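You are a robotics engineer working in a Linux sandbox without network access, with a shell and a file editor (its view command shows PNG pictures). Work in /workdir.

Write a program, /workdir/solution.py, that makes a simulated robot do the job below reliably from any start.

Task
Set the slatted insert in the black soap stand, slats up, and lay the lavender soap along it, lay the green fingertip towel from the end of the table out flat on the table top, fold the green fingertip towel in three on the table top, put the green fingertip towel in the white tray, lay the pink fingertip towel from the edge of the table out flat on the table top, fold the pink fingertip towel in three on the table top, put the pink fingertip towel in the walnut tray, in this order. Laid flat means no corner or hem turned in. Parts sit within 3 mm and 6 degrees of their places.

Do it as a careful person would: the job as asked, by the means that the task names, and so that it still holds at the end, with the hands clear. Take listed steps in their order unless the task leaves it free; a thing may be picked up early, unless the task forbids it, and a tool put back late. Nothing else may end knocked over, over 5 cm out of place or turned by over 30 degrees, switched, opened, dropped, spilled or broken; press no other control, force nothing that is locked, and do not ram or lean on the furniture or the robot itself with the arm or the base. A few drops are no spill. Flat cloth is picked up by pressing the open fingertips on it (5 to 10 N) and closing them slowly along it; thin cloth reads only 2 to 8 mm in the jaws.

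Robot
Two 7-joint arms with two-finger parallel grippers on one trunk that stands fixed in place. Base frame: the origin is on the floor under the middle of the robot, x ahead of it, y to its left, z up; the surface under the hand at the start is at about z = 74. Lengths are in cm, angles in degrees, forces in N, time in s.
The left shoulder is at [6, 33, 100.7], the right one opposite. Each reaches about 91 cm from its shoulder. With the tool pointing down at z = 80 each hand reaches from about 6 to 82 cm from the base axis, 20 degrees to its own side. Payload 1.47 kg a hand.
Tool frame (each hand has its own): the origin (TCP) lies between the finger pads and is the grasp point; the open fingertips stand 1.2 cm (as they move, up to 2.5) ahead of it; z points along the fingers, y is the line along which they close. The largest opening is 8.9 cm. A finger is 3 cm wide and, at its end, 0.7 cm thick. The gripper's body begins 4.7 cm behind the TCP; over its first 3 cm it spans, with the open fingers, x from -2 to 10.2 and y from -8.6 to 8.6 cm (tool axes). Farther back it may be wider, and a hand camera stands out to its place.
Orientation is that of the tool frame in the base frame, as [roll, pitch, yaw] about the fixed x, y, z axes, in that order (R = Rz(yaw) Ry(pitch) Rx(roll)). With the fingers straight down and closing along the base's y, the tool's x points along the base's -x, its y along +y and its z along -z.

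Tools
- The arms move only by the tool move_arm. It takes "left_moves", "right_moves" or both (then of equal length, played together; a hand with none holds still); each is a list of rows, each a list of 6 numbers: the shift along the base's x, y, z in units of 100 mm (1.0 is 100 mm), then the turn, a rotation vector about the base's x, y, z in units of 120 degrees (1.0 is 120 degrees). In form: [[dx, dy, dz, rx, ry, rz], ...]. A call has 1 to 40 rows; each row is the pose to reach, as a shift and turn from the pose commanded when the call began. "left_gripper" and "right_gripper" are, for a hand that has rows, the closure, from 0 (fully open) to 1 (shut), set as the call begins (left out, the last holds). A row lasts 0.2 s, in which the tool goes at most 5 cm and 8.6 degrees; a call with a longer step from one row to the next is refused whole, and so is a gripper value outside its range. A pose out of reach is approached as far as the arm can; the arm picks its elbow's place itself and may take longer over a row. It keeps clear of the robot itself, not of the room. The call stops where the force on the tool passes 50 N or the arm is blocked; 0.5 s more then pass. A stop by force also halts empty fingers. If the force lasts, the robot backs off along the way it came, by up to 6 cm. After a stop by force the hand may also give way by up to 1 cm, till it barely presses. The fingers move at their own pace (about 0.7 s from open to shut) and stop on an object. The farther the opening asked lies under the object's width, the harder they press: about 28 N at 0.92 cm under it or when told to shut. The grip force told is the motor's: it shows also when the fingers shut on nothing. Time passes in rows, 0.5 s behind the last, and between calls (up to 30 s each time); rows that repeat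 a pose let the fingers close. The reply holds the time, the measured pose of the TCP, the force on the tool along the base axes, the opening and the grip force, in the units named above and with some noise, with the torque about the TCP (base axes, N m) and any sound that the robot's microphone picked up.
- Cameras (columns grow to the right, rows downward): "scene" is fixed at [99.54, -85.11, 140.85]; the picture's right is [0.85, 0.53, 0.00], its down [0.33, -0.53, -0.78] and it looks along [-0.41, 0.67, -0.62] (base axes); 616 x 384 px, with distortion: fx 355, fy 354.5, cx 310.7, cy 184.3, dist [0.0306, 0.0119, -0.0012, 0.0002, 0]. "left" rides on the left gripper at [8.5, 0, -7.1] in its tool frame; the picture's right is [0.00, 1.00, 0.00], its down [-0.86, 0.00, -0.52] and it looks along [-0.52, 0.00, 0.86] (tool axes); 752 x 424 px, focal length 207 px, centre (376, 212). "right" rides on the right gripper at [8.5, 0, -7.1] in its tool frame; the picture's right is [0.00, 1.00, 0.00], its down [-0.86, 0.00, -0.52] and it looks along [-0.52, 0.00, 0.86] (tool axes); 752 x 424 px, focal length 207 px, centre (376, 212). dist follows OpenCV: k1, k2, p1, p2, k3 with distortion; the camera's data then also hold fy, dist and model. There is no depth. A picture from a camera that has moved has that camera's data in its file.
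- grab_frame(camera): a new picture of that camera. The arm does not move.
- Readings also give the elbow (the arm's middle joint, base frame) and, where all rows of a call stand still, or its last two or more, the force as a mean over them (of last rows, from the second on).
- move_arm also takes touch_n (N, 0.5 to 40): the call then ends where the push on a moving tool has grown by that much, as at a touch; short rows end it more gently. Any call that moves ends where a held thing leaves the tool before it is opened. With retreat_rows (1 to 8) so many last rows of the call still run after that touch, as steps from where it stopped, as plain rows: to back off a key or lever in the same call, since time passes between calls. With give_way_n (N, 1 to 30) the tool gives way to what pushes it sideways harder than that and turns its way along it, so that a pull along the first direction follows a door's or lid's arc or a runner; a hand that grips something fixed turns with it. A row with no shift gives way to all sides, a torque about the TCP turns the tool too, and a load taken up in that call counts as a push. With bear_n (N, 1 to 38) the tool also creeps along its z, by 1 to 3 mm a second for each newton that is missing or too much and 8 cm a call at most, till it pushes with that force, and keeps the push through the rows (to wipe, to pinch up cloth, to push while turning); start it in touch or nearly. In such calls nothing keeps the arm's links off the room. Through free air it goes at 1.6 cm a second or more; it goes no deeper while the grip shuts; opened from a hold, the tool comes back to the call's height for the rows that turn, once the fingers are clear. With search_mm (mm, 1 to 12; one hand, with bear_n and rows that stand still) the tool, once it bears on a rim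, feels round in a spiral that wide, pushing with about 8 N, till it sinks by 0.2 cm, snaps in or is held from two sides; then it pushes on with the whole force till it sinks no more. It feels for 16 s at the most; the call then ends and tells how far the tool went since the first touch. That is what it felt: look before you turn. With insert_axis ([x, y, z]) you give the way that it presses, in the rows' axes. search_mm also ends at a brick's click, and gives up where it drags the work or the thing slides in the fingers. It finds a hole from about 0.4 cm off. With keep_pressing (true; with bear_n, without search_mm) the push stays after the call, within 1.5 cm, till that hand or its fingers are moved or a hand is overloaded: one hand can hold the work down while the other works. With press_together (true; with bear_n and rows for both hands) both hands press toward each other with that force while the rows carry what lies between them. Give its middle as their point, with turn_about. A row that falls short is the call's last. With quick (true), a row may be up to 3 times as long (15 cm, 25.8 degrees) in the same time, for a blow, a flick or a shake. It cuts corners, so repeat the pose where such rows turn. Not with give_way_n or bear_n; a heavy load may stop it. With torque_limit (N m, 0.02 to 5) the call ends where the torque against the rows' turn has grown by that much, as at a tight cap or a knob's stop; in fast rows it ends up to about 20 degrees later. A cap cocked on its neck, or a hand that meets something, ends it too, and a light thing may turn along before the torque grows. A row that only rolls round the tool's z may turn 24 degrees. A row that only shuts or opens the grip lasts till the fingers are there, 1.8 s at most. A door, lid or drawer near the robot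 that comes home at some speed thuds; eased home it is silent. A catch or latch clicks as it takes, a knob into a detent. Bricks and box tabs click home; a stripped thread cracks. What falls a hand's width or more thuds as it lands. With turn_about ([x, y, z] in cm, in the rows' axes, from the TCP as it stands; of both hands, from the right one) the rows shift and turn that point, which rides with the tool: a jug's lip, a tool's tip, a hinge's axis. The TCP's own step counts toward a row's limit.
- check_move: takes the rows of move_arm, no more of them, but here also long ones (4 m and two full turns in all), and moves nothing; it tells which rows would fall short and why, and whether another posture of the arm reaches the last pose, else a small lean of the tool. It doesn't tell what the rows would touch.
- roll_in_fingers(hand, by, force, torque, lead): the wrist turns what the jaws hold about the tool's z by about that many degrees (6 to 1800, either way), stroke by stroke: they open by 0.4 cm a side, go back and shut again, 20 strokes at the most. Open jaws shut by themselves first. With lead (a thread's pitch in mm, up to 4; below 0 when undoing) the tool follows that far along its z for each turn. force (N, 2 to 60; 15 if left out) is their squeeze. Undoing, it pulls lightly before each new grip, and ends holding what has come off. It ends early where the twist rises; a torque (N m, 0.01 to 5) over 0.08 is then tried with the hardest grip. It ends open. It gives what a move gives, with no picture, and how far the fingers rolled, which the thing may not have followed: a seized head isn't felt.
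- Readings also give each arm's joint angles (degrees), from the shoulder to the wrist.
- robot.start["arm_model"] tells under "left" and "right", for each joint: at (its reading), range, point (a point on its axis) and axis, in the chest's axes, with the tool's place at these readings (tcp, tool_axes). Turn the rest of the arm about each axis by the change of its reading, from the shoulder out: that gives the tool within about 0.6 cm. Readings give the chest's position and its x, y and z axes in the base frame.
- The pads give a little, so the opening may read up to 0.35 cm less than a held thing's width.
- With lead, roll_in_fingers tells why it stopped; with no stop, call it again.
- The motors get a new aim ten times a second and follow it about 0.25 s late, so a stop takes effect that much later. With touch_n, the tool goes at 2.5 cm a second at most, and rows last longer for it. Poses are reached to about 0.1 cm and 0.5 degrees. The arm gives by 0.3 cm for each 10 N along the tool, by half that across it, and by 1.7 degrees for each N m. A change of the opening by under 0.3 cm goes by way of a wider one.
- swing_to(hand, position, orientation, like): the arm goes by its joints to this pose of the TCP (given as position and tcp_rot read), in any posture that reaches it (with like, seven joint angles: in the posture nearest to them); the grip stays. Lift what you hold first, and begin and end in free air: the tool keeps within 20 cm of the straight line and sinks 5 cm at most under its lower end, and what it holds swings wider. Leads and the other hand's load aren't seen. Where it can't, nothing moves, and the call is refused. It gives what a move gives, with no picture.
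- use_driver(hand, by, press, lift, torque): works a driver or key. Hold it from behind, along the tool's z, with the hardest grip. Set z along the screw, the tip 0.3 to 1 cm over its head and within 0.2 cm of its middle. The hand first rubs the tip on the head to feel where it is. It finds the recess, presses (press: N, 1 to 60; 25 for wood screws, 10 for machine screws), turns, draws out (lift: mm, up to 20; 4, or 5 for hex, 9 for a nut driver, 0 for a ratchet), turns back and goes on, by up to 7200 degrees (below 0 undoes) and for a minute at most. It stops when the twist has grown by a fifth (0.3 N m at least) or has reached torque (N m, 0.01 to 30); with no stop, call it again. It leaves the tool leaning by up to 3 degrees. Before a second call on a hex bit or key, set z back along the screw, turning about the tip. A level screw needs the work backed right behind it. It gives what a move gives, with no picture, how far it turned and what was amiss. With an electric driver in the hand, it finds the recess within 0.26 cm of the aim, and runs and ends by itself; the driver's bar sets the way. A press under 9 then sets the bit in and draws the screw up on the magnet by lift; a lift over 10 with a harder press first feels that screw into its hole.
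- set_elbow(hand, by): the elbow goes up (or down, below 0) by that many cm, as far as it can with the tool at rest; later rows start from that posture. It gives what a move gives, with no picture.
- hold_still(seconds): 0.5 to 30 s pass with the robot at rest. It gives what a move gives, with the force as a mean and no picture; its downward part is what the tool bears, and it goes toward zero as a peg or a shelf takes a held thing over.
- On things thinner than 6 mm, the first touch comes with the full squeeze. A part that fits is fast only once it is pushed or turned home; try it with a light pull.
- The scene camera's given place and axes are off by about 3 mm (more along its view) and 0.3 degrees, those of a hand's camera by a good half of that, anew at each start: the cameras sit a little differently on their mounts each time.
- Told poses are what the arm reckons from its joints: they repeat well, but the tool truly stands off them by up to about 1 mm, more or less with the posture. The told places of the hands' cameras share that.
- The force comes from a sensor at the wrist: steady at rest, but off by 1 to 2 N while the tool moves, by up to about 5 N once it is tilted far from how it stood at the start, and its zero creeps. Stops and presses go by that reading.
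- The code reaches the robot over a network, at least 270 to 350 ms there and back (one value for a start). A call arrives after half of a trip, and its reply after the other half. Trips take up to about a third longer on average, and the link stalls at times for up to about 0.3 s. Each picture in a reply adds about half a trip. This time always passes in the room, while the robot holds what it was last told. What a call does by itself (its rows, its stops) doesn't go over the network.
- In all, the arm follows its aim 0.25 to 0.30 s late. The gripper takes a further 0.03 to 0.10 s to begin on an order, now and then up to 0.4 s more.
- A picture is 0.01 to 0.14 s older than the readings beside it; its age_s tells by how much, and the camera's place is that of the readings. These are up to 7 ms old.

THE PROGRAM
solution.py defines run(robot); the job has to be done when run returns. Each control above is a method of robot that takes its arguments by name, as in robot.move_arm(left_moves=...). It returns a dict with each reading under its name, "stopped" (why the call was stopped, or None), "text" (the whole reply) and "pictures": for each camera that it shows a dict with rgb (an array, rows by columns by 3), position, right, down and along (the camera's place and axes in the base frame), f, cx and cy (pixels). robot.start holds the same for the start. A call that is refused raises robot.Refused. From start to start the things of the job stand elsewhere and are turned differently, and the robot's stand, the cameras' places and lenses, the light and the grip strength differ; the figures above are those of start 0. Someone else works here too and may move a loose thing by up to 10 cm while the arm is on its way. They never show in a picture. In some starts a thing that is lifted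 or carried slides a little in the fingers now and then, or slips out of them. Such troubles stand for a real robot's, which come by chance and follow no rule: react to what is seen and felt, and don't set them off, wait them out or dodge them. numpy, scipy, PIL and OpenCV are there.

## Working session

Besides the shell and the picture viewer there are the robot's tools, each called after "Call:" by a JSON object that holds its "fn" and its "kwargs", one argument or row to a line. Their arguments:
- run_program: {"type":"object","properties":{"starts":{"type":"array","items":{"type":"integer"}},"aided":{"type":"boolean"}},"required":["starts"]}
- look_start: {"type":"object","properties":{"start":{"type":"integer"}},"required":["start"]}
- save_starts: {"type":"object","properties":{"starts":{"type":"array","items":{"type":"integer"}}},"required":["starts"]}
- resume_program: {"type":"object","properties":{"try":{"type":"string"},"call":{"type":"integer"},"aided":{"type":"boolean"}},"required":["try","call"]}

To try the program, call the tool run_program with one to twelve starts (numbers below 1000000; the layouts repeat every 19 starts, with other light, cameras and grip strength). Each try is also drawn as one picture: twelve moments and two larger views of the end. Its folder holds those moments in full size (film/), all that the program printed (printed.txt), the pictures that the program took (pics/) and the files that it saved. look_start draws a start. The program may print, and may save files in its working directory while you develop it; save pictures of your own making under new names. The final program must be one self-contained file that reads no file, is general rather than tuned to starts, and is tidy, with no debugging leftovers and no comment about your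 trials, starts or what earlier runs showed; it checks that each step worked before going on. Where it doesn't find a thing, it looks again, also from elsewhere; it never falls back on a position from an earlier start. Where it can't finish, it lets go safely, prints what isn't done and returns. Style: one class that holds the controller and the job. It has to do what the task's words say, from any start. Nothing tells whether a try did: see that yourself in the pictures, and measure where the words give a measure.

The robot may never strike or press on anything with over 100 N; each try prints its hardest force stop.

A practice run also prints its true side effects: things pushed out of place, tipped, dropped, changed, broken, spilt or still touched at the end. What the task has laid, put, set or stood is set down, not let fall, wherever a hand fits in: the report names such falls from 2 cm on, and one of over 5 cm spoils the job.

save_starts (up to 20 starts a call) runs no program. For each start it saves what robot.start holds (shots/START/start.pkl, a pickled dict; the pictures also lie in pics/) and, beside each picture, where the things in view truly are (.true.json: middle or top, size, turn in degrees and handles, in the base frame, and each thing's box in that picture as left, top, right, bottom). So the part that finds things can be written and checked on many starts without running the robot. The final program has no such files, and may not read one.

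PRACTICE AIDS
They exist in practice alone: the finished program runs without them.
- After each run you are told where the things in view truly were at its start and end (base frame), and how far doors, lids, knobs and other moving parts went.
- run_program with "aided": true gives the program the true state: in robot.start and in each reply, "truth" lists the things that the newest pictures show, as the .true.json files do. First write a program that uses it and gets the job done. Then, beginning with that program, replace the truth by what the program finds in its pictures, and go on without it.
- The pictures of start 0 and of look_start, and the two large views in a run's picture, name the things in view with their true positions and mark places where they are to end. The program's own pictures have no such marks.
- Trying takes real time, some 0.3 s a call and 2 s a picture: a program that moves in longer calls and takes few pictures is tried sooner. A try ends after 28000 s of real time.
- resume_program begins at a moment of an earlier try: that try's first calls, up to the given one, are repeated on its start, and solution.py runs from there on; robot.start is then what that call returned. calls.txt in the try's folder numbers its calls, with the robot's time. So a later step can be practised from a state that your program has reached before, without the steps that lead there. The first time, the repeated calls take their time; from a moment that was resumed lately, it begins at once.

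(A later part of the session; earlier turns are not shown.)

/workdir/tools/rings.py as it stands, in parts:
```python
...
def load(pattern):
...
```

```bash
cd /workdir && cat solution.py | sed -n 470,940p
```

```text
        """Draws a part that is too far to grip toward the robot, with the fingertips on its top."""
        place, top = self.places[part], SHAPE[part][2]
        radial = heading(place[:2] - SHOULDER[hand][:2])
        others = np.vstack([box_corners(self.places[t], *SHAPE[t][:2]) for t in SHAPE if t != part] + [self.places["green"]])
        goals = [place[:2] - 7 * direction(radial + swerve) for swerve in (0, 20, -20, 40, -40)]
        goal = max(goals, key=lambda xy: min(distance(others, xy).min(), 8))
        spot = place[:2] + 1.3 * direction(radial)
        self.travel({hand: [*spot, top + 2.5, SIDE[hand] * 180 + radial, 30]}, 2.5)
        self.move({hand: [[*spot, top - 0.3]]}, speed=2, touch_n=3)
        self.jaws([hand], None, bear_n=5)
        self.move({hand: [[*(spot + goal - place[:2]), self.pose(hand)[2]]]}, speed=4, bear_n=5)
        self.places[part] = np.r_[goal, place[2]]

    def take_part(self, hand, part, pitch, foot, grip):
        width = SHAPE[part][1]
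        self.move({hand: [self.over(hand, self.places[part], foot + SHAPE[part][2] + 1, pitch)]}, opening=width + 1.5)
        if self.move({hand: [self.over(hand, self.places[part], foot + grip, pitch)]}, speed=2.5, touch_n=6):
            self.jaws([hand], width - 1)
            if abs(self.gap(hand) - width) < 0.4:
                self.holding.add(hand)
                return True
            self.jaws([hand], width + 1.5)
        return False

    def set_down(self, hand, pose, above):
        """Lowers the held part until it rests. Gives how much higher that was than the pose."""
        self.move({hand: [[*pose[:2], self.pose(hand)[2], *pose[3:]], [*pose[:2], pose[2] + above]]}, speed=8)
        self.move({hand: [[*pose[:2], pose[2] - 0.7]]}, speed=1.2, touch_n=3)
        return self.pose(hand)[2] - pose[2]

    def carry_part(self, hand, part, place, pitch, grip):
        pose = self.over(hand, place, 3.8 + grip, pitch)
        self.move({hand: [[*self.pose(hand)[:2], pose[2]], pose]}, speed=14)
        return self.gap(hand) > SHAPE[part][1] - 0.5

    def seat_part(self, hand, part, goal, pitch, grip):
        """Measures the part in the jaws over the stand and sets it in. The camera's own error cancels out."""
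        held = self.fit(self.picture(hand), part, goal, 3.8, (1.8, 0.6, 6))[1]
        error = np.r_[(held - goal)[:2], 0]
        rest = self.set_down(hand, self.over(hand, goal - error, SEAT[part] + grip, pitch), 1.0)
        return abs(rest) < 0.45

    def put_aside(self, hand, part, pitch, grip):
        other = self.places["soap" if part == "insert" else "insert"]
        spot = max((np.r_[self.middle + [2, y], 0] for y in (0, 9, -9)), key=lambda place: min(distance(place, other), 14))
        if self.carry_part(hand, part, spot, pitch, grip):
            self.set_down(hand, self.over(hand, spot, grip, pitch), 1.2)
        self.places[part] = spot

    def set_in_stand(self, part, slack=0.13):
        """Puts the insert into the stand, or the soap along the insert, and checks how it sits."""
        offset, drift, placed = np.zeros(3), np.zeros(3), False
        for _ in range(14):
            if not placed:
                hand, pitch, direct = self.plan_for(part)
            if np.isinf(pitch):
                self.slide_nearer(hand, part)
                self.look_closely(hand, part, 25)
                continue
            lies = None
            if direct:
                picture = self.inspect_stand(hand)
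                lies = self.seen_in_stand(picture, part)
                if part == "soap" and lies is None:
                    insert = self.seen_in_stand(picture, "insert")
                    if insert is None:
                        return False
                    offset = (insert - self.places["stand"]) / 2
            goal = self.places["stand"] + offset
            if lies is not None:
                self.places[part] = lies
                if distance(lies, [goal - offset, goal + offset]).max() < slack and abs(lies[2] - goal[2]) < 3 + 3 * slack:
                    return True
                if placed and distance(lies, goal) < 0.5:
                    drift[:2] += 0.6 * (lies - goal)[:2]
                    slack += 0.035 * (slack < 0.19)
            placed = False
            if lies is None and (self.look_closely(hand, part, pitch) is None or self.plan_for(part)[0] != hand):
                continue
            grip, goal = GRIP[part] if direct else 0.2, goal - drift
            if self.take_part(hand, part, pitch, 0 if lies is None else SEAT[part], grip):
                if direct and self.carry_part(hand, part, goal, pitch, grip) and self.seat_part(hand, part, goal, pitch, grip):
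                    self.places[part], placed = goal, True
                elif self.gap(hand) > SHAPE[part][1] - 0.5:
                    self.put_aside(hand, part, pitch, grip)
                self.release([hand], SHAPE[part][1] + 1.2)
            self.move({hand: [[*self.pose(hand)[:2], 9]]})
        return False

    def set_up_stand(self):
        return any(self.set_in_stand("insert") and self.set_in_stand("soap") for _ in range(3))

    # ------------------------------------------------------------------ the rim of a towel

    @staticmethod
    def area(ring):
        """The area within a rim, as a share of a flat towel's."""
        return cv2.contourArea(ring.astype(np.float32)) / (LONG * SHORT)

    @staticmethod
    def box(ring):
        """The smallest rectangle round a rim: its place (heading within 45 degrees of x), depth and width."""
        centre, size, angle = cv2.minAreaRect(ring.astype(np.float32))
        return np.r_[centre, wrap(angle, 90)], *(size[::-1] if abs(wrap(angle, 180)) > 45 else size)

    @staticmethod
    def angles(ring, near, far):
        """The inner angle at each point of a rim, between its stretches from near to far points away."""
        ahead, behind = (np.roll(ring, way * far, 0) - np.roll(ring, way * near, 0) for way in (-1, 1))
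        return (heading(behind.T) - heading(ahead.T)) % 360

    @staticmethod
    def arc(ring, first, last):
        return np.roll(ring, -first, 0)[:(last - first) % len(ring) + 1]

    @staticmethod
    def bulge(arc):
        return np.abs((arc - arc[0]) @ direction(heading(arc[-1] - arc[0]) + 90)).max()

    @staticmethod
    def inward(ring, point):
        return unit(ring[distance(ring, point) < 6].mean(0) - point + 0.05 * (ring.mean(0) - point))

    def corners(self, ring):
        """The tips of a rim, as {index: fault}. A true corner of one layer is sharp, square and evenly lit."""
        sharp, angle = self.angles(ring, 0, 10), self.angles(ring, 2, 16)
        faults = {}
        for k in np.flatnonzero((sharp == ndimage.minimum_filter1d(sharp, 21, mode="wrap")) & (sharp < 170)):
            light = self.shading[distance(self.shading, ring[k]) < 3.5, 2]
            uneven = light.std() if len(light) > 20 else 0.1
            faults[k] = max(sharp[k] - 100, 0) / 12 + abs(angle[k] - 91) / 40 + np.log(max(uneven, 0.015) / 0.015)
        return faults

    def whole_hems(self, ring):
        """Stretches of a rim that may be a whole hem between two true corners, as (fault, start, end)."""
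        corners, hems = self.corners(ring), []
        for a, b in itertools.permutations(corners, 2):
            misfit = np.abs(distance(ring[a], ring[b]) + 1 - [SHORT, LONG]).min()
            hems.append((misfit / 2 + self.bulge(self.arc(ring, a, b)) / 1.5 + (corners[a] + corners[b]) / 2, ring[a], ring[b]))
        return hems

    def is_flat(self, ring):
        """True if the rim has four straight sides of full length: no corner or hem is turned in."""
        corners = [np.argmin(distance(ring, corner)) for corner in box_corners(*self.box(ring))]
        sides = [self.arc(ring, a, b) for a, b in zip(corners, np.roll(corners, -1))]
        lengths, bulge = np.array([distance(s[0], s[-1]) for s in sides]), max(self.bulge(s) for s in sides)
        whole = any(np.all(lengths > np.array(full) - 2) for full in ([LONG, SHORT] * 2, [SHORT, LONG] * 2))
        return whole and bulge < 0.85 and self.area(ring) > 0.935

    # ------------------------------------------------------------------ handling cloth

    def survey(self, colour, centre=None, height=0.4):
        """A towel's rim as seen from above the middle of the free area, or from above another spot."""
        x, y = self.middle if centre is None else centre[:2]
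        hand = "left" if y > self.middle[1] + 10 and not self.holding else "right"
        self.travel({hand: [max(x - 1.5, self.least_x(hand)), y, 28, SIDE[hand] * 180, 13]}, JAWS)
        picture = self.picture(hand)
        heap = self.outline(picture, "pink", (x, y)) if colour == "green" and centre is None else None
        if heap is not None:
            self.places["pink"] = heap
        ring = self.outline(picture, colour, (x, y), height=height)
        if ring is None:
            self.let_go()
            self.look_around(colour)
            ring = self.places[colour]
        self.places[colour] = ring
        return ring

    def room(self, colour, xy):
        """How far a point is from the table's edges, the trays' rims, the stand and the other towel."""
        others = [distance(self.places[c], xy).min() for c in CLOTH if c != colour]
        return min(xy[0] - self.bounds[0], self.bounds[2] - xy[1], self.off(xy, "stand") - 2, *others,
                   *(abs(self.off(xy, tray)) for tray in TRAY.values()))

    def pinch(self, grasps, opening=4.5, above=2.0, press=6):
        """Presses the open fingertips on cloth and closes them along it. A grasp is a pose without a height."""
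        if not self.travel({h: [x, y, above, *stance] for h, (x, y, *stance) in grasps.items()}, opening):
            return False
        self.move({h: [[*grasp[:2], -0.3]] for h, grasp in grasps.items()}, speed=2.5, touch_n=4)
        if len(grasps) > 1:
            self.jaws(grasps, None, rows=4, bear_n=press)
        for stage in (5, 3, 0) if opening > 5 else (0,):
            self.jaws(grasps, stage, bear_n=press)
        self.holding |= set(grasps)
        if all(self.gap(h) > 0.2 for h in grasps):
            return True
        self.release(grasps, opening)
        return False

    def pinch_either_way(self, hand, spot, closing, above=2.0):
        """Pinches along a heading or, where the cloth will not buckle that way, across it."""
        return any(self.pinch({hand: (*spot, self.yaw_for(hand, closing + twist))}, above=above) for twist in (0, 90))

    def has_cloth(self):
        return all(self.gap(h) > 0.1 for h in self.holding)

    def carry(self, routes, speed=16):
        return self.has_cloth() and self.move(routes, speed) and self.has_cloth()

    def let_go(self):
        """Lays what the hands hold on the free area, opens them and undoes the drift of the elbows."""
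        routes = {}
        for h in self.holding:
            x, y, height = self.pose(h)[:3]
            if height > 9:
                y = np.clip(y, self.middle[1] - 14 + 6 * SIDE[h], self.middle[1] + 14 + 6 * SIDE[h])
                routes[h] = [[self.middle[0] - 6, y, height], [self.middle[0] + 8, y, 3.5]]
            else:
                routes[h] = [[x, y, min(height, 3.5)]] * 2
        if routes:
            self.move(routes, speed=14)
            self.release(list(routes), 5)
        self.take_posture()

    # ------------------------------------------------------------------ laying a towel flat

    def pick_up(self, hand, colour):
        """Lifts a towel by a spot well within it and clear of other things."""
        ring = self.places[colour]
        spots = [ring.mean(0) + share * (point - ring.mean(0)) for point in ring[::8] for share in (0, 0.35, 0.7)]
        spot = max(spots, key=lambda xy: min(self.room(colour, xy), distance(ring, xy).min() + 1))
        return (self.pinch_either_way(hand, spot, 0, above=7)
                and self.carry({hand: [[*spot, 9], [max(spot[0], self.least_x(hand)), spot[1], 30]]}))

    def clear_free_area(self):
        """Moves the pink towel, which lies in the green one's way, to the far left corner."""
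        goal = np.array([self.middle[0] + 21, self.bounds[2] - 13])
        if self.pick_up("left", "pink") and self.carry({"left": [[*goal, 28], [*goal, 4]]}):
            self.release(["left"], 5)
        self.let_go()
        self.survey("pink", goal)
        self.find_free_area("pink")

    def trail(self, spot, closing):
        """Lifts the towel with the left hand and draws it out over the free area, so that a corner trails last."""
        x, y = self.middle
        course = [[x - 12 + 26 * share, y - 19 + 37 * share, z] for share, z in ((0, 38), (0.75, 20), (1, 8))]
        return (self.pinch_either_way("left", spot, closing, above=5)
                and self.carry({"left": [[max(spot[0], self.least_x("left")), spot[1], 36], [*course[0], 145]]}, 24)
                and self.carry({"left": course[1:]}, 18))

    def draw_taut(self, x, y, height, yaw, widest):
        """Lifts the towel between both hands and pulls it just taut. Gives half the distance between the hands."""
        half = min(distance(self.pose("left"), self.pose("right")) - 0.6, widest - 4) / 2
        if self.carry({h: [[*self.pose(h)[:2], 9], [x, y + SIDE[h] * half, height, SIDE[h] * yaw]] for h in HANDS}, 18):
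            self.move({h: [[x, y + SIDE[h] * widest / 2, height]] for h in HANDS}, speed=2.5, touch_n=2)
        return distance(self.pose("left"), self.pose("right")) / 2 - 0.15

    def lay_doubled(self, colour, ring, tip):
        """Takes one hem beside the trailing corner as well and lays the towel doubled, with the other hem in the open."""
        held, choices = self.pose("left")[:2], []
        for way in (1, -1):
            arc = ring[(tip + way * np.arange(40)) % len(ring)]
            spot = arc[-1] + 1.6 * direction(heading(arc[-1] - arc[-16]) + way * 90)
            aside = abs((spot - held) @ direction(heading(ring[tip] - held) + 90))
            choices.append((aside - self.bulge(arc[4:]) - 5 * max(3 - self.room(colour, spot), 0), spot))
        spot = max(choices, key=lambda choice: choice[0])[1]
        if distance(spot, held) > 18 and self.pinch_either_way("right", spot, heading(held - spot)):
            x, y = self.middle + [0, 3]
            half = self.draw_taut(x - 11, y, 27, 180, 38)
            self.carry({h: [[x + 11.5, y + SIDE[h] * half, 2.5]] for h in HANDS})

    def open_out(self, colour, ring):
        """One try at opening a crumpled towel out so far that a whole hem shows."""
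        choices = []
        for k, fault in self.corners(ring).items():
            inward = self.inward(ring, ring[k])
            spot = ring[k] + 3 * inward
            awkward = max(3.5 - self.room(colour, spot), 0) + max(self.middle[1] - 20 - spot[1], 0) + max(spot[0] - 72, 0)
            choices.append((fault + 3 * awkward, spot, heading(inward)))
        fault, spot, closing = min(choices, key=lambda choice: choice[0], default=(np.inf, None, None))
        if fault > 15:
            if self.pick_up("right", colour):
                self.carry({"right": [[*(self.middle - [6, 4]), 30]]})
        elif self.trail(spot, closing):
            ring = self.survey(colour)
            if self.holding:
                tip = int(np.argmax(distance(ring, self.pose("left"))))
                length, angle = distance(ring[tip], self.pose("left")), self.angles(ring, 2, 16)[tip]
                if length > 24 and angle < 115:
                    self.lay_doubled(colour, ring, tip)

    @staticmethod
    def hem_grasps(start, end):
        """The way a hem faces (1 away from the robot, -1 toward it) and the grasps at its corners."""
        along = unit(end - start)
        outward = np.array([along[1], -along[0]])
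        way = 1 if outward[0] > 0 else -1
        spots = [end - 2 * along - 1.2 * outward, start + 2 * along - 1.2 * outward][::way]
        return way, {h: (*spot, SIDE[h] * 270 + heading(way * outward)) for h, spot in zip(HANDS, spots)}

    def lay_by_hem(self, start, end):
        """Takes a hem by its corners, lets the towel hang and lays it on the free area with that hem leading."""
        way, grasps = self.hem_grasps(start, end)
        depth = LONG if distance(start, end) < 27.6 else SHORT
        (x, y), hang = self.middle - [way * depth / 2, 0], depth - 3.75
        if self.pinch(grasps, 3.5):
            half = self.draw_taut(x - way * 1.6, y, hang + 5, 270, LONG - 3)
            course = [(-1.6, hang + 2.75), (-0.6, hang - 0.75), (6.4, hang - 2.75),
                      (hang - 3.85, 6), (hang + 1.7, 3.5), (hang + 0.3, 1.2)]
            if self.carry({h: [[x + way * u, y + SIDE[h] * half, z] for u, z in course] for h in HANDS}):
                self.release(HANDS, 4.5)
        return way

    def lay_flat(self, colour):
        """Lays a towel out flat on the free area. Gives its rim, or None."""
        ring, way, lays = self.survey(colour, self.places[colour].mean(0)), 0, 0
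        for _ in range(30):
            if (colour == "green" and distance(ring.mean(0), self.middle) < 20
                    and outside(self.places["pink"], np.r_[self.middle, 0], 32, 35.6).min() < 0):
                self.clear_free_area()
                ring = self.survey(colour)
            if self.is_flat(ring) and distance(ring.mean(0), self.middle) < 5:
                return ring
            hems = [(fault + way * unit(b - a)[1], a, b) for fault, a, b in self.whole_hems(ring)
                    if fault < 3.2 and abs(unit(b - a)[1]) > 0.64
                    and all(self.room(colour, np.array(g[:2])) > 1.4 and SIDE[h] * (g[1] - self.middle[1]) > -8
                            for h, g in self.hem_grasps(a, b)[1].items())]
            if hems and self.area(ring) > 0.42 and lays < (6 if self.area(ring) > 0.75 else 2):
                way, lays = self.lay_by_hem(*min(hems, key=lambda hem: hem[0])[1:]), lays + 1
            else:
                self.open_out(colour, ring)
                way = lays = 0
            self.let_go()
            ring = self.survey(colour)
        return None

    # ------------------------------------------------------------------ folding and putting away

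    def is_strip(self, ring, length):
        """True if a rim is that of a towel folded in three."""
        _, *sides = self.box(ring)
        third = LONG * SHORT / length / 3
        return (abs(max(sides) - length) < 2.2 and min(sides) < third + 2.4
                and 0.29 < self.area(ring) < 0.385 and self.area(ring) * LONG * SHORT > 0.83 * sides[0] * sides[1])

    def fold_in_three(self, ring):
        """Takes up the far fold line at both ends and lays it on the near hem. Gives the length of the strip."""
        place, depth, width = self.box(ring)
        third, length = (LONG / 3, SHORT) if depth > width else (SHORT / 3, LONG)
        ahead, aside, radius = direction(place[2]), direction(place[2] + 90), third - 1.75
        spots = {h: place[:2] + (third / 2 + 0.8) * ahead + SIDE[h] * (width / 2 - 2) * aside for h in HANDS}
        course = [(radius * (np.cos(t) - 1), 0.6 + (radius - 0.6) * np.sin(t)) for t in np.radians(range(30, 180, 30))]
        course.append((-0.9 - 2 * radius, 1.6))
        if (self.pinch({h: (*spots[h], SIDE[h] * 270 + place[2]) for h in HANDS}, 3.5)
                and self.carry({h: [[*(spots[h] + u * ahead), z] for u, z in course] for h in HANDS}, 10)):
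            self.release(HANDS, 4.5)
        self.let_go()
        return length

    def look_at_tray(self, tray):
        x, y = self.places[tray][:2]
        self.travel({"right": [x - 1.5, y, 28, -180, 13]}, JAWS)
        return self.picture("right")

    def locate_tray(self, tray):
        """Measures where an empty tray stands now."""
        for _ in range(3):
            picture, expected = self.look_at_tray(tray), self.places[tray]
            clear, rough = self.find(picture, tray, expected, 34)
            if clear < 0.5:
                self.look_around(tray)
                continue
            self.places[tray] = self.fit(picture, tray, rough, span=(0.6, 0.4, 4))[1]
            if distance(rough, expected) < 4:
                return
        raise LookupError("cannot find: " + tray)

    def scoop_up(self, colour, ring):
        """Slips a finger under one end of the strip to take all three layers. Gives the way that end points, or None."""
        place, _, width = self.box(ring)
        ends = []
        for side in (-1, 1):
            outward = side * direction(place[2] + 90)
            spot = ring[(ring - place[:2]) @ outward > width / 2 - 3].mean(0)
            spot += (width / 2 - (spot - place[:2]) @ outward) * outward
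            heap = distance(self.places["pink"], spot).min() - 2 if colour == "green" else 20
            ends.append((min(self.off(spot, "walnut tray"), heap), side, spot - 3.15 * outward, outward))
        _, side, spot, outward = max(ends, key=lambda end: end[0])
        if self.pinch({"right": (*spot, place[2] - 180, 0, 13.5 * side)}, 8.0, 3.2, 9):
            if self.gap("right") > 0.7 and self.carry({"right": [[*(spot - 6 * outward), 10]]}) and self.gap("right") > 0.62:
                return outward
            self.move({"right": [[*(spot - 1.5 * outward), 2.2]]}, speed=10)
        return None

    def lay_in_tray(self, outward, length, tray):
        """Lets the strip hang before the table and draws it over the tray's near rim, which smooths its layers."""
        goal, (x, y, _, yaw, *_) = self.places[tray], self.pose("right")
        along = direction(goal[2])
        first, last = (self.bounds[0] - 3.5 - goal[0]) / along[0], length / 2 - 4.6
        course = (first, length + 2), (first, 10), (-10, 7), (4, 5), (last, 4.5), (last - 1, 2.2)
        route = [[*(goal[:2] + u * along), z] for u, z in course]
        route[0].append(yaw + wrap(goal[2] - heading(outward)))
        route[3] += [route[0][3], 0, 0]
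        if self.carry({"right": [[x + 3, y, length + 2], route[0]]}) and self.carry({"right": route[1:]}, 11):
            self.release(["right"], 4.5)
        self.let_go()

    def lies_in_tray(self, colour, length):
        """True if the towel lies folded within the rim of its tray."""
        tray = TRAY[colour]
        picture = self.look_at_tray(tray)
        place = self.fit(picture, tray, self.places[tray])[1]
        ring = self.outline(picture, colour, place, height=2.0)
        if ring is None:
            return False
        self.places[colour], beyond = ring, outside(ring, place, *SHAPE[tray][:2]).max()
        return self.is_strip(ring, length) and distance(place, self.places[tray]) < 1.2 and beyond < 0.3

    def put_in_tray(self, colour, length):
        """Puts the folded towel in its tray. True if it lies there neatly."""
        self.locate_tray(TRAY[colour])
        for _ in range(4):
            ring = self.survey(colour, height=1.6)
            if not self.is_strip(ring, length):
                break
            outward = self.scoop_up(colour, ring)
            if outward is not None:
                self.lay_in_tray(outward, length, TRAY[colour])
                return self.lies_in_tray(colour, length)
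            self.let_go()
        return False

    def put_away(self, colour):
        """Lays a towel flat, folds it and puts it in its tray; begins again where a step went wrong."""
        self.find_free_area("pink" if colour == "green" else None)
        for _ in range(6):
            ring = self.lay_flat(colour)
            if ring is None:
                break
            if self.put_in_tray(colour, self.fold_in_three(ring)):
                return True
        return False

    def do_job(self):
        steps = [("set the insert in the stand and lay the soap on it", self.set_up_stand),
                 ("lay out, fold and put away the green towel", lambda: self.put_away("green")),
                 ("lay out, fold and put away the pink towel", lambda: self.put_away("pink")),
                 ("leave the soap in its place", lambda: self.set_in_stand("soap", slack=0.24))]
        try:
            self.take_posture()
            self.look_around(*SHAPE, *CLOTH)
            self.find_free_area("pink")
            while steps and steps[0][1]():
                steps.pop(0)
        except (LookupError, ValueError, self.robot.Refused) as error:
            print("Stopped:", error)
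        self.let_go()
        for name, _ in steps:
            print("Not done:", name)


def run(robot):
    Job(robot).do_job()
```

```bash
cd /workdir && cat tools/v9.py && python3 tools/v9.py 'runs/036_*' flat 170 8 && cp view/a.png view/a_flat036.png && python3 tools/v9.py 'runs/036_*' tray 200 12 && cp view/a.png view/a_tray036.png; for d in runs/036_*; do echo $d $(cat $d/printed.txt | wc -c); done
```

```text
# contact sheet of an unaided run: flat state, strip and tray pictures
import sys,glob,json,cv2,numpy as np
kind,size,cols=sys.argv[2],int(sys.argv[3]),int(sys.argv[4])
def top(f,c,half,h,n,hy=None):
    j=json.load(open(f)); im=cv2.imread(f[:-4]+'png'); hy=hy or half
    X,Y=np.meshgrid(c[0]+np.linspace(half,-half,n),c[1]+np.linspace(hy,-hy,int(n*hy/half)),indexing='ij')
    r=np.dstack([X,Y,0*X+74+h])-j['position']; d=r@j['along']
    return cv2.remap(im,np.float32(j['cx']-.5+j['f']*(r@j['right'])/d),np.float32(j['cy']-.5+j['f']*(r@j['down'])/d),cv2.INTER_CUBIC)
T=[]
for d in sorted(glob.glob(sys.argv[1])):
    fs=[f for f in sorted(glob.glob(d+'/pics/*_right.json'))]; P=[np.array(json.load(open(f))['position']) for f in fs]
    hi=[i for i,p in enumerate(P) if 110<p[2]<116]
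    ys=np.array([P[i][1] for i in hi])
    # a tray picture lies well to the right of the survey pictures on both sides of it
    for a,b,c in zip(hi,hi[1:],hi[2:]):
        if P[b][1]<P[a][1]-15 and abs(P[a][1]-P[c][1])<1.0 and abs(P[a][0]-P[c][0])<1:
            e=[k for k in hi if k>c and np.linalg.norm(P[k]-P[b])<4][:1]
            if not e or e[0]>c+4: continue
            m=P[a][:2]-[4.6,0]
            if kind=='flat': t=top(fs[a],m,19,0.4,size)
            else: t=np.hstack([top(fs[e[0]],P[e[0]][:2]-[4.6,0],20,2,size,11)])
            cv2.putText(t,d[-3:]+' '+fs[a if kind=='flat' else e[0]].split('/')[-1][:3],(2,11),0,0.42,(0,255,255),1); T.append(t)
T+=[0*T[0]]*(-len(T)%cols); print(len(T))
cv2.imwrite('/workdir/view/a.png',np.vstack([np.hstack(T[i:i+cols]) for i in range(0,len(T),cols)]))
24
24
runs/036_start230 0
runs/036_start231 0
runs/036_start232 0
runs/036_start233 0
runs/036_start235 0
runs/036_start236 0
runs/036_start237 0
runs/036_start239 0
runs/036_start240 0
runs/036_start242 0
runs/036_start245 67
runs/036_start246 0
```

View /workdir/view/a_flat036.png

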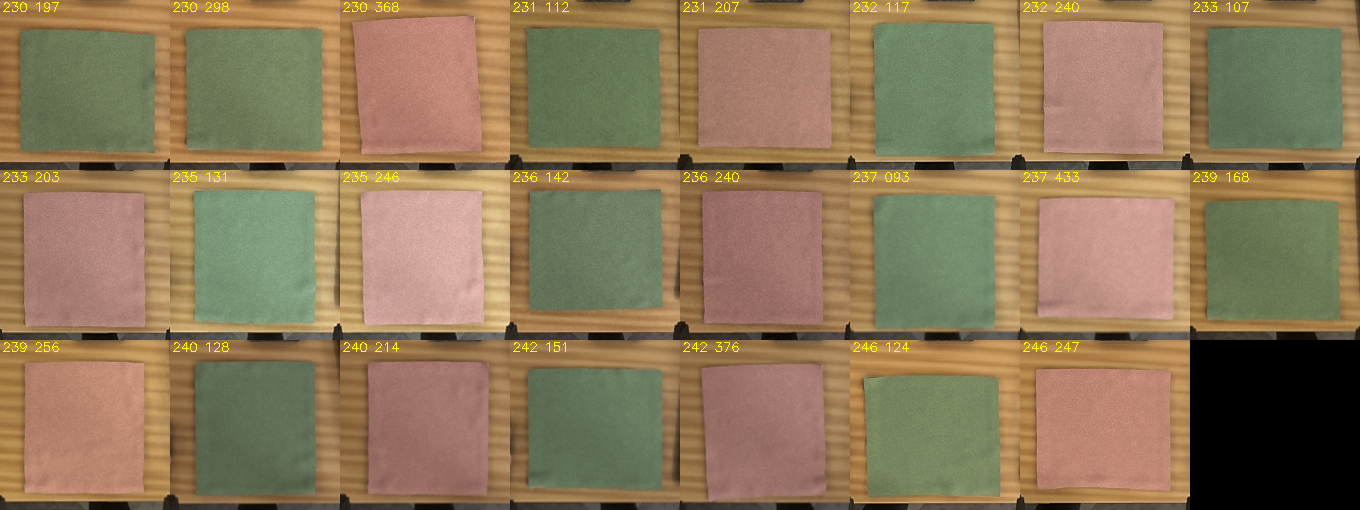

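View /workdir/view/a_tray036.png

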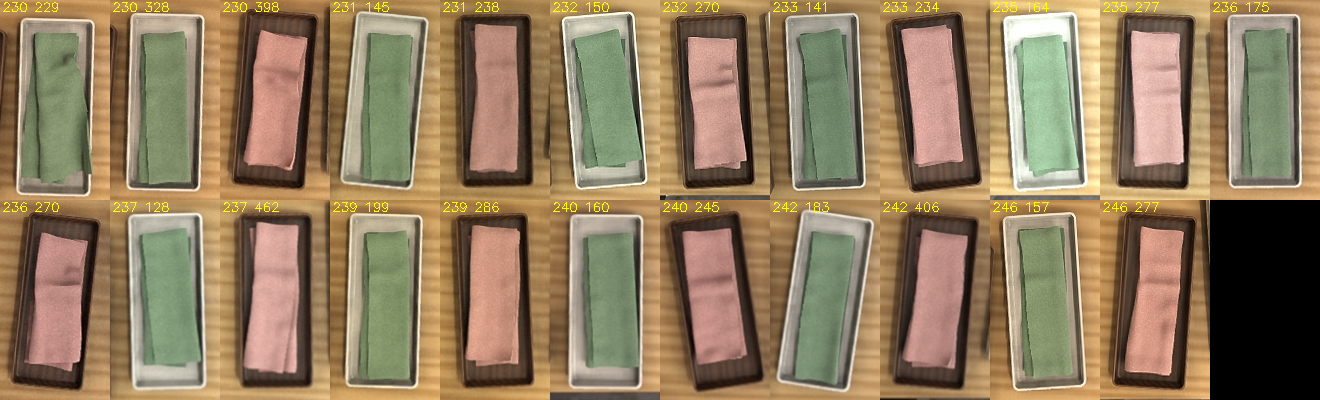

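```bash
cd /workdir && sed -n 84,120p runs/036_start245/calls.txt | cut -c1-220; cat runs/036_start245/printed.txt; cat exp/e17.py | head -60; ls runs/036_start245 runs/036_start245/pics | head -80
```

```text
84 178.8 s move_arm
85 179.2 s grab_frame
86 184.4 s move_arm
87 186.4 s move_arm
88 188.1 s move_arm
89 190.7 s move_arm
90 194.0 s move_arm
91 195.9 s move_arm
92 200.0 s move_arm
93 201.9 s move_arm
94 203.7 s move_arm
95 207.0 s swing_to
96 209.7 s move_arm
97 212.6 s swing_to
98 215.9 s move_arm
99 216.2 s grab_frame
100 221.0 s move_arm
101 223.0 s move_arm
102 224.6 s move_arm
103 231.1 s move_arm
104 234.4 s move_arm
105 236.3 s move_arm
106 238.2 s move_arm
107 241.4 s swing_to
108 242.8 s move_arm
109 245.7 s swing_to
110 248.0 s move_arm
111 248.4 s grab_frame
112 252.9 s move_arm
113 253.2 s grab_frame
114 256.0 s move_arm
115 258.8 s move_arm
Warning: the right forearm leant on something, up to 10677387816 N
def run(robot):
    print(robot.start['text'], flush=True)
    J = Dev(robot); J.stance['left'][0] = 270; J.stance['right'][0] = -270
    for h in HANDS:
        yaw = heading(-J.frame(h)[1][:, 0]); J.stance[h][0] = SIDE[h] * 250 + wrap(yaw - SIDE[h] * 250)
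    J.jaws(HANDS, 4.5); J.begin(); print(J.put_away('green'), J.state['text'][-200:])
runs/036_start245:
calls.txt
film
film.png
pics
printed.txt
solution.py

runs/036_start245/pics:
000_left.json
000_left.png
000_right.json
000_right.png
000_scene.json
000_scene.png
005_left.json
005_left.png
006_right.json
006_right.png
009_right.json
009_right.png
011_right.json
011_right.png
018_right.json
018_right.png
026_right.json
026_right.png
032_right.json
032_right.png
040_right.json
040_right.png
042_right.json
042_right.png
045_right.json
045_right.png
051_right.json
051_right.png
063_left.json
063_left.png
065_left.json
065_left.png
072_left.json
072_left.png
079_left.json
079_left.png
082_left.json
082_left.png
091_right.json
091_right.png
109_right.json
109_right.png
126_right.json
126_right.png
141_right.json
141_right.png
143_right.json
143_right.png
```

```bash
cd /workdir && cat > solution.py <<'EOF'
def run(robot):
    print(robot.start['text'], flush=True)
    robot.hold_still(seconds=0.5)
EOF
```

```text
(no output)
```

Call:
{"fn": "resume_program", "kwargs": {
  "try": "036_start245",
  "call": 103
}}

```text
start 245: the program ran to its end; ended at 233 s after 1 calls; force stops 0; side effects: towel green is still touched; picture: runs/040_start245/film.png
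truly, at the start (base frame, cm): slatted insert middle [65.1, -9.0, 74.8], turned -174.0 degrees; lavender soap middle [77.4, -13.0, 75.1], turned -122.0 degrees; fingertip towel middle [63.7, 35.3, 76.5], its own corners [[68.6, 34.5, 74.3], [63.5, 26.4, 74.3], [56.8, 27.4, 74.3], [71.7, 39.6, 74.3]], 23% lying open; table top top [70.0, -20.5, 74.0], turned -90.0 degrees; tray white top [48.8, -41.3, 74.6], turned -2.0 degrees; fingertip towel middle [44.9, 37.7, 75.8], its own corners [[48.1, 45.1, 74.3], [54.6, 35.6, 74.3], [32.9, 35.0, 74.3], [46.5, 42.2, 75.8]], 36% lying open; tray walnut top [50.8, -23.0, 74.6], turned 3.0 degrees; blue pyjama top middle [67.4, -75.0, 76.9], its own corners (two of the hem, then the upper outer ends) [[72.2, -77.0, 74.2], [65.6, -76.4, 74.1], [58.8, -77.0, 74.1], [73.9, -71.2, 74.1]], the middle of its top edge [61.9, -73.5, 76.2], 20% lying open; white tray middle [48.8, -41.3, 75.3], turned -2.0 degrees
truly, at the end (base frame, cm): slatted insert middle [67.1, 1.4, 75.8], turned -90.0 degrees; lavender soap middle [67.1, 1.5, 77.8], turned 90.0 degrees; fingertip towel middle [44.0, 5.4, 74.4], its own corners [[55.3, -9.2, 75.0], [55.3, 20.2, 74.7], [31.2, 20.2, 74.3], [31.9, -9.4, 75.0]], 95% lying open; table top top [70.0, -20.5, 74.0], turned -90.0 degrees; tray white top [48.8, -41.3, 74.6], turned -2.0 degrees; fingertip towel middle [44.9, 37.7, 75.8], its own corners [[48.1, 45.1, 74.3], [54.6, 35.6, 74.3], [32.9, 35.0, 74.3], [46.5, 42.2, 75.8]], 36% lying open; tray walnut top [50.8, -23.0, 74.6], turned 3.0 degrees; walnut tray middle [50.8, -23.0, 75.3], turned 3.0 degrees; soap stand middle [67.0, 1.5, 74.9], turned -90.0 degrees; white tray middle [48.8, -41.3, 75.3], turned -2.0 degrees
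time: 231.1
left_position: [48.95, 18.72, 76.87]
left_tcp_rot: [179.7, -0.1, 89.8]
left_contact_force: [-1.1, -0.2, 5.7]
left_mean force: [-1.18, -0.3, 5.72]
left_torque: [0.04, 0.01, 0.0]
left_finger_gap: 0.59
left_grasp_force: 5.0
left_joint angles: [12.3, 17.2, 5.9, 132.6, -3.8, 30.1, 111.1]
left_elbow: [19.2, 29.6, 127.2]
right_position: [49.06, -7.43, 76.85]
right_tcp_rot: [180.0, -0.2, -89.9]
right_contact_force: [-0.3, 0.0, 6.0]
right_mean force: [-0.3, 0.05, 6.04]
right_torque: [0.04, 0.02, 0.0]
right_finger_gap: 0.59
right_grasp_force: 5.5
right_joint angles: [24.0, 24.1, 6.7, 121.4, -5.1, 34.8, 124.3]
right_elbow: [21.01, -25.6, 125.31]
left joints allow a turn about the tool's z of: [330.0, -110.0]
right joints allow a turn about the tool's z of: [90.0, -340.0]
chest position: [-0.03, -0.01, 100.69]
chest axes: [[1.0, 0.0, 0.0002], [0.0, 1.0, 0.0], [-0.0002, 0.0, 1.0]]
```

Call:
{"fn": "resume_program", "kwargs": {
  "try": "036_start245",
  "call": 106
}}

```text
start 245: the program ran to its end; ended at 240 s after 1 calls; force stops 0; side effects: towel green is still touched; picture: runs/041_start245/film.png
truly, at the start (base frame, cm): slatted insert middle [65.1, -9.0, 74.8], turned -174.0 degrees; lavender soap middle [77.4, -13.0, 75.1], turned -122.0 degrees; fingertip towel middle [63.7, 35.3, 76.5], its own corners [[68.6, 34.5, 74.3], [63.5, 26.4, 74.3], [56.8, 27.4, 74.3], [71.7, 39.6, 74.3]], 23% lying open; table top top [70.0, -20.5, 74.0], turned -90.0 degrees; tray white top [48.8, -41.3, 74.6], turned -2.0 degrees; fingertip towel middle [44.9, 37.7, 75.8], its own corners [[48.1, 45.1, 74.3], [54.6, 35.6, 74.3], [32.9, 35.0, 74.3], [46.5, 42.2, 75.8]], 36% lying open; tray walnut top [50.8, -23.0, 74.6], turned 3.0 degrees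; blue pyjama top middle [67.4, -75.0, 76.9], its own corners (two of the hem, then the upper outer ends) [[72.2, -77.0, 74.2], [65.6, -76.4, 74.1], [58.8, -77.0, 74.1], [73.9, -71.2, 74.1]], the middle of its top edge [61.9, -73.5, 76.2], 20% lying open; white tray middle [48.8, -41.3, 75.3], turned -2.0 degrees
truly, at the end (base frame, cm): slatted insert middle [67.1, 1.4, 75.8], turned -90.0 degrees; lavender soap middle [67.1, 1.5, 77.8], turned 90.0 degrees; fingertip towel middle [37.8, 5.4, 74.9], its own corners [[41.6, -9.2, 76.4], [41.8, 20.0, 76.6], [32.8, 20.2, 74.3], [33.4, -9.4, 74.9]], 37% lying open; table top top [70.0, -20.5, 74.0], turned -90.0 degrees; tray white top [48.8, -41.3, 74.6], turned -2.0 degrees; fingertip towel middle [44.9, 37.7, 75.8], its own corners [[48.1, 45.1, 74.3], [54.6, 35.6, 74.3], [32.9, 35.0, 74.3], [46.5, 42.2, 75.8]], 36% lying open; tray walnut top [50.8, -23.0, 74.6], turned 3.0 degrees; walnut tray middle [50.8, -23.0, 75.3], turned 3.0 degrees; soap stand middle [67.0, 1.5, 74.9], turned -90.0 degrees; white tray middle [48.8, -41.3, 75.3], turned -2.0 degrees
time: 238.2
left_position: [33.44, 18.78, 77.71]
left_tcp_rot: [-179.8, -0.1, 90.4]
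left_contact_force: [-0.1, 0.0, 0.2]
left_torque: [-0.01, 0.0, 0.0]
left_finger_gap: 4.48
left_grasp_force: 0.1
left_joint angles: [16.3, -6.0, 11.8, 161.5, 3.1, 24.7, 115.5]
left_elbow: [7.62, 31.41, 130.4]
right_position: [33.33, -7.59, 94.36]
right_tcp_rot: [-179.9, -0.1, -89.9]
right_contact_force: [0.3, -0.1, 0.0]
right_torque: [0.03, 0.04, -0.01]
right_finger_gap: 4.48
right_grasp_force: 0.0
right_joint angles: [29.4, -17.4, 12.7, 138.3, 4.3, 58.8, 129.2]
right_elbow: [1.98, -33.9, 130.2]
right joints allow a turn about the tool's z of: [50.0, -360.0]
chest position: [-0.01, -0.01, 100.69]
chest axes: [[1.0, 0.0, 0.0], [0.0, 1.0, 0.0], [0.0, 0.0, 1.0]]
```

Call:
{"fn": "resume_program", "kwargs": {
  "try": "036_start245",
  "call": 108
}}

```text
start 245: the program ran to its end; ended at 244 s after 1 calls; force stops 1, the hardest at 50 N; side effects: none; picture: runs/042_start245/film.png
truly, at the start (base frame, cm): slatted insert middle [65.1, -9.0, 74.8], turned -174.0 degrees; lavender soap middle [77.4, -13.0, 75.1], turned -122.0 degrees; fingertip towel middle [63.7, 35.3, 76.5], its own corners [[68.6, 34.5, 74.3], [63.5, 26.4, 74.3], [56.8, 27.4, 74.3], [71.7, 39.6, 74.3]], 23% lying open; table top top [70.0, -20.5, 74.0], turned -90.0 degrees; tray white top [48.8, -41.3, 74.6], turned -2.0 degrees; fingertip towel middle [44.9, 37.7, 75.8], its own corners [[48.1, 45.1, 74.3], [54.6, 35.6, 74.3], [32.9, 35.0, 74.3], [46.5, 42.2, 75.8]], 36% lying open; tray walnut top [50.8, -23.0, 74.6], turned 3.0 degrees; blue pyjama top middle [67.4, -75.0, 76.9], its own corners (two of the hem, then the upper outer ends) [[72.2, -77.0, 74.2], [65.6, -76.4, 74.1], [58.8, -77.0, 74.1], [73.9, -71.2, 74.1]], the middle of its top edge [61.9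, -73.5, 76.2], 20% lying open; white tray middle [48.8, -41.3, 75.3], turned -2.0 degrees
truly, at the end (base frame, cm): slatted insert middle [67.1, 1.4, 75.8], turned -90.0 degrees; lavender soap middle [67.1, 1.5, 77.8], turned 90.0 degrees; fingertip towel middle [37.8, 5.4, 75.0], its own corners [[41.6, -9.2, 76.4], [41.9, 19.9, 76.6], [32.6, 20.2, 74.3], [33.4, -9.4, 74.9]], 38% lying open; table top top [70.0, -20.5, 74.0], turned -90.0 degrees; tray white top [48.8, -41.3, 74.6], turned -2.0 degrees; fingertip towel middle [44.9, 37.7, 75.8], its own corners [[48.1, 45.1, 74.3], [54.6, 35.6, 74.3], [32.9, 35.0, 74.3], [46.5, 42.2, 75.8]], 36% lying open; tray walnut top [50.8, -23.0, 74.6], turned 3.0 degrees; walnut tray middle [50.8, -23.0, 75.3], turned 3.0 degrees; white tray middle [48.8, -41.3, 75.3], turned -2.0 degrees; soap stand middle [67.0, 1.5, 74.9], turned -90.0 degrees
time: 242.8
left_position: [33.4, 18.77, 81.02]
left_tcp_rot: [179.2, 0.0, 90.3]
left_contact_force: [-0.4, 0.0, -0.6]
left_torque: [0.0, -0.05, 0.0]
left_finger_gap: 4.48
left_grasp_force: 0.5
left_joint angles: [16.8, -14.0, 11.8, 161.4, 4.6, 31.7, 114.7]
left_elbow: [3.72, 32.61, 130.4]
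right_position: [44.01, -22.01, 103.89]
right_tcp_rot: [-179.9, 0.1, 0.2]
right_contact_force: [0.0, 0.2, 0.1]
right_torque: [-0.02, 0.0, 0.0]
right_finger_gap: 4.48
right_grasp_force: 0.0
right_joint angles: [17.2, -16.1, -1.0, 121.7, -0.2, 74.5, 16.1]
right_elbow: [3.08, -34.0, 130.3]
left joints allow a turn about the tool's z of: [340.0, -100.0]
chest position: [-0.01, -0.01, 100.69]
chest axes: [[1.0, 0.0, 0.0], [0.0, 1.0, 0.0], [0.0, 0.0, 1.0]]
stops so far: 1, the hardest at 50 N
stopped in row 3 (left hand): the force on the tool passed its limit at 50 N (the readings are from after the stop); the commanded pose is now the measured one
```

```bash
cd /workdir && ls runs/042_start245/film runs/042_start245/pics runs/041_start245/film; python3 - <<'EOF'
import pickle,glob
f=sorted(glob.glob('/workdir/shots/*/start.pkl'))[0]
s=pickle.load(open(f,'rb'))
for k,j in enumerate(s['arm_model']['left']['joints'] if 'joints' in s['arm_model']['left'] else []): print(j)
print(s['arm_model']['left'].keys())
EOF
```

```text
runs/041_start245/film:
00_225s.png
01_225s.png
02_225s.png
03_238s.png
04_238s.png
05_238s.png
06_238s.png
07_238s.png
08_238s.png
09_240s.png
10_240s.png
11_240s.png

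runs/042_start245/film:
00_225s.png
01_225s.png
02_225s.png
03_238s.png
04_238s.png
05_238s.png
06_238s.png
07_238s.png
08_238s.png
09_244s.png
10_244s.png
11_244s.png
dict_keys(['at', 'range', 'point', 'axis', 'slides', 'tcp', 'tool_axes'])ls: cannot access 'runs/042_start245/pics': No such file or directory
```

View /workdir/runs/041_start245/film.png

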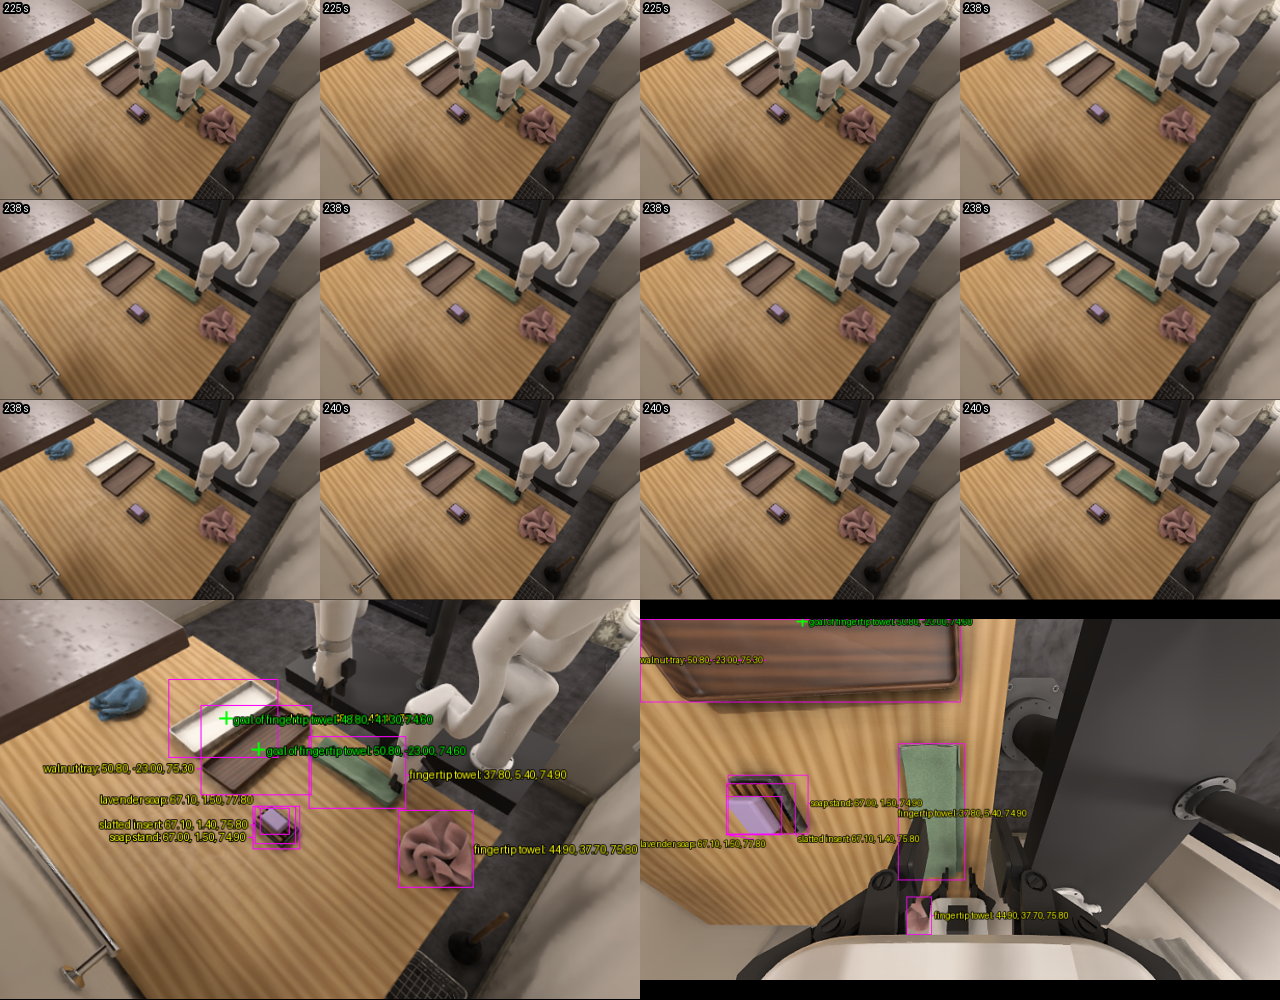

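```bash
cd /workdir && python3 - <<'EOF'
import pickle,glob
f=sorted(glob.glob('/workdir/shots/*/start.pkl'))[0]
s=pickle.load(open(f,'rb'))
m=s['arm_model']['left']
print(m['range']); print(m['point']); print(m['at'])
EOF
cat > solution.py <<'EOF'
def run(robot):
    robot.grab_frame(camera='left')
    robot.grab_frame(camera='scene')
    for k in range(8):
        r = robot.move_arm(left_moves=[[0, 0, 0.1, 0, 0, 0]])
        print(r['left_position'], r['left_contact_force'], r['left_joint angles'], r['stopped'])
        if k in (2, 5): robot.grab_frame(camera='left')
EOF
```

```text
[[-175.0, 175.0], [-116.0, 118.0], [-175.0, 175.0], [-3.0, 181.0], [-175.0, 175.0], [-95.0, 178.0], [-175.0, 175.0]]
[[6.0, 33.0, 0.0], [6.0, 33.0, 0.0], [-3.7, 40.16, 26.71], [0.85, 38.55, 28.79], [33.37, 25.61, 31.54], [33.37, 25.61, 31.54], [40.36, 22.62, 21.83]]
[36.45, -24.29, -15.56, 121.73, -6.4, 81.83, -156.89]
```

Call:
{"fn": "resume_program", "kwargs": {
  "try": "036_start245",
  "call": 107
}}

```text
start 245: the program ran to its end; ended at 252 s after 12 calls; force stops 0; side effects: none; picture: runs/043_start245/film.png
truly, at the start (base frame, cm): slatted insert middle [65.1, -9.0, 74.8], turned -174.0 degrees; lavender soap middle [77.4, -13.0, 75.1], turned -122.0 degrees; fingertip towel middle [63.7, 35.3, 76.5], its own corners [[68.6, 34.5, 74.3], [63.5, 26.4, 74.3], [56.8, 27.4, 74.3], [71.7, 39.6, 74.3]], 23% lying open; table top top [70.0, -20.5, 74.0], turned -90.0 degrees; tray white top [48.8, -41.3, 74.6], turned -2.0 degrees; fingertip towel middle [44.9, 37.7, 75.8], its own corners [[48.1, 45.1, 74.3], [54.6, 35.6, 74.3], [32.9, 35.0, 74.3], [46.5, 42.2, 75.8]], 36% lying open; tray walnut top [50.8, -23.0, 74.6], turned 3.0 degrees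; blue pyjama top middle [67.4, -75.0, 76.9], its own corners (two of the hem, then the upper outer ends) [[72.2, -77.0, 74.2], [65.6, -76.4, 74.1], [58.8, -77.0, 74.1], [73.9, -71.2, 74.1]], the middle of its top edge [61.9, -73.5, 76.2], 20% lying open; white tray middle [48.8, -41.3, 75.3], turned -2.0 degrees
truly, at the end (base frame, cm): slatted insert middle [67.1, 1.4, 75.8], turned -90.0 degrees; lavender soap middle [67.1, 1.5, 77.8], turned 90.0 degrees; fingertip towel middle [37.8, 5.4, 75.0], its own corners [[41.6, -9.2, 76.4], [41.6, 20.0, 76.5], [32.6, 20.2, 74.3], [33.4, -9.4, 74.9]], 38% lying open; table top top [70.0, -20.5, 74.0], turned -90.0 degrees; tray white top [48.8, -41.3, 74.6], turned -2.0 degrees; fingertip towel middle [44.9, 37.7, 75.8], its own corners [[48.1, 45.1, 74.3], [54.6, 35.6, 74.3], [32.9, 35.0, 74.3], [46.5, 42.2, 75.8]], 36% lying open; tray walnut top [50.8, -23.0, 74.6], turned 3.0 degrees; walnut tray middle [50.8, -23.0, 75.3], turned 3.0 degrees; white tray middle [48.8, -41.3, 75.3], turned -2.0 degrees; soap stand middle [67.0, 1.5, 74.9], turned -90.0 degrees
[33.46, 18.8, 78.7] [-0.4, 0.1, -0.1] [16.5, -8.4, 11.6, 161.4, 3.8, 27.2, 114.9] None
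[33.43, 18.8, 79.69] [0.0, 0.1, -0.2] [16.7, -10.6, 11.5, 161.1, 4.4, 29.7, 114.5] None
[33.46, 18.76, 80.72] [0.1, -0.4, 0.0] [16.8, -12.8, 11.4, 160.7, 4.9, 32.1, 114.2] None
[33.41, 18.78, 81.72] [-0.1, -0.1, -0.4] [17.0, -14.8, 11.3, 160.3, 5.2, 34.6, 114.0] None
[33.4, 18.82, 82.78] [-0.1, -0.1, -0.3] [17.0, -16.9, 11.1, 159.9, 5.4, 37.0, 113.7] None
[33.43, 18.76, 83.77] [-0.6, -0.2, -0.1] [17.1, -18.6, 11.0, 159.2, 5.6, 39.4, 113.6] None
[33.4, 18.78, 84.73] [-0.2, -0.2, -0.2] [17.1, -20.3, 10.9, 158.6, 5.8, 41.7, 113.4] None
[33.43, 18.79, 85.7] [-0.1, 0.3, 0.0] [17.1, -21.8, 10.8, 157.8, 5.8, 44.0, 113.3] None
```

```bash
cd /workdir && cat runs/043_start245/printed.txt | head -3; ls runs/043_start245/pics; python3 - <<'EOF'
import cv2,glob,numpy as np
fs=sorted(glob.glob('/workdir/runs/043_start245/pics/*_left.png'))
ims=[cv2.imread(f) for f in fs][-3:]
ims=[cv2.resize(i[90:424,176:576],None,fx=1.15,fy=1.15,interpolation=cv2.INTER_CUBIC) for i in ims]
cv2.imwrite('/workdir/view/a.png',np.hstack(ims))
EOF
cat exp/e13.py | head -120
```

```text
[33.46, 18.8, 78.7] [-0.4, 0.1, -0.1] [16.5, -8.4, 11.6, 161.4, 3.8, 27.2, 114.9] None
[33.43, 18.8, 79.69] [0.0, 0.1, -0.2] [16.7, -10.6, 11.5, 161.1, 4.4, 29.7, 114.5] None
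[33.46, 18.76, 80.72] [0.1, -0.4, 0.0] [16.8, -12.8, 11.4, 160.7, 4.9, 32.1, 114.2] None
141_left.json
141_left.png
142_scene.json
142_scene.png
146_left.json
146_left.png
150_left.json
150_left.png

class X(Dev):
    def lies_in_tray(self, colour, length):
        ok = super().lies_in_tray(colour, length)
        t = self.places[TRAY[colour]]; w = [w for w in self.truth if 'towel' in w['name'] and distance(w['centre'], t) < 12]
        if w:
            c = np.array(w[0]['own_corners'])[:, :2] - t[:2]
            self.log('NEAT', colour, 8.0, length, ok, np.round(np.c_[c @ direction(t[2]), c @ direction(t[2] + 90)], 1).tolist(), w[0]['lies_open'])
        return ok
def run(robot):
    J = X(robot); J.do_job(); print(round(J.state['time']))
```

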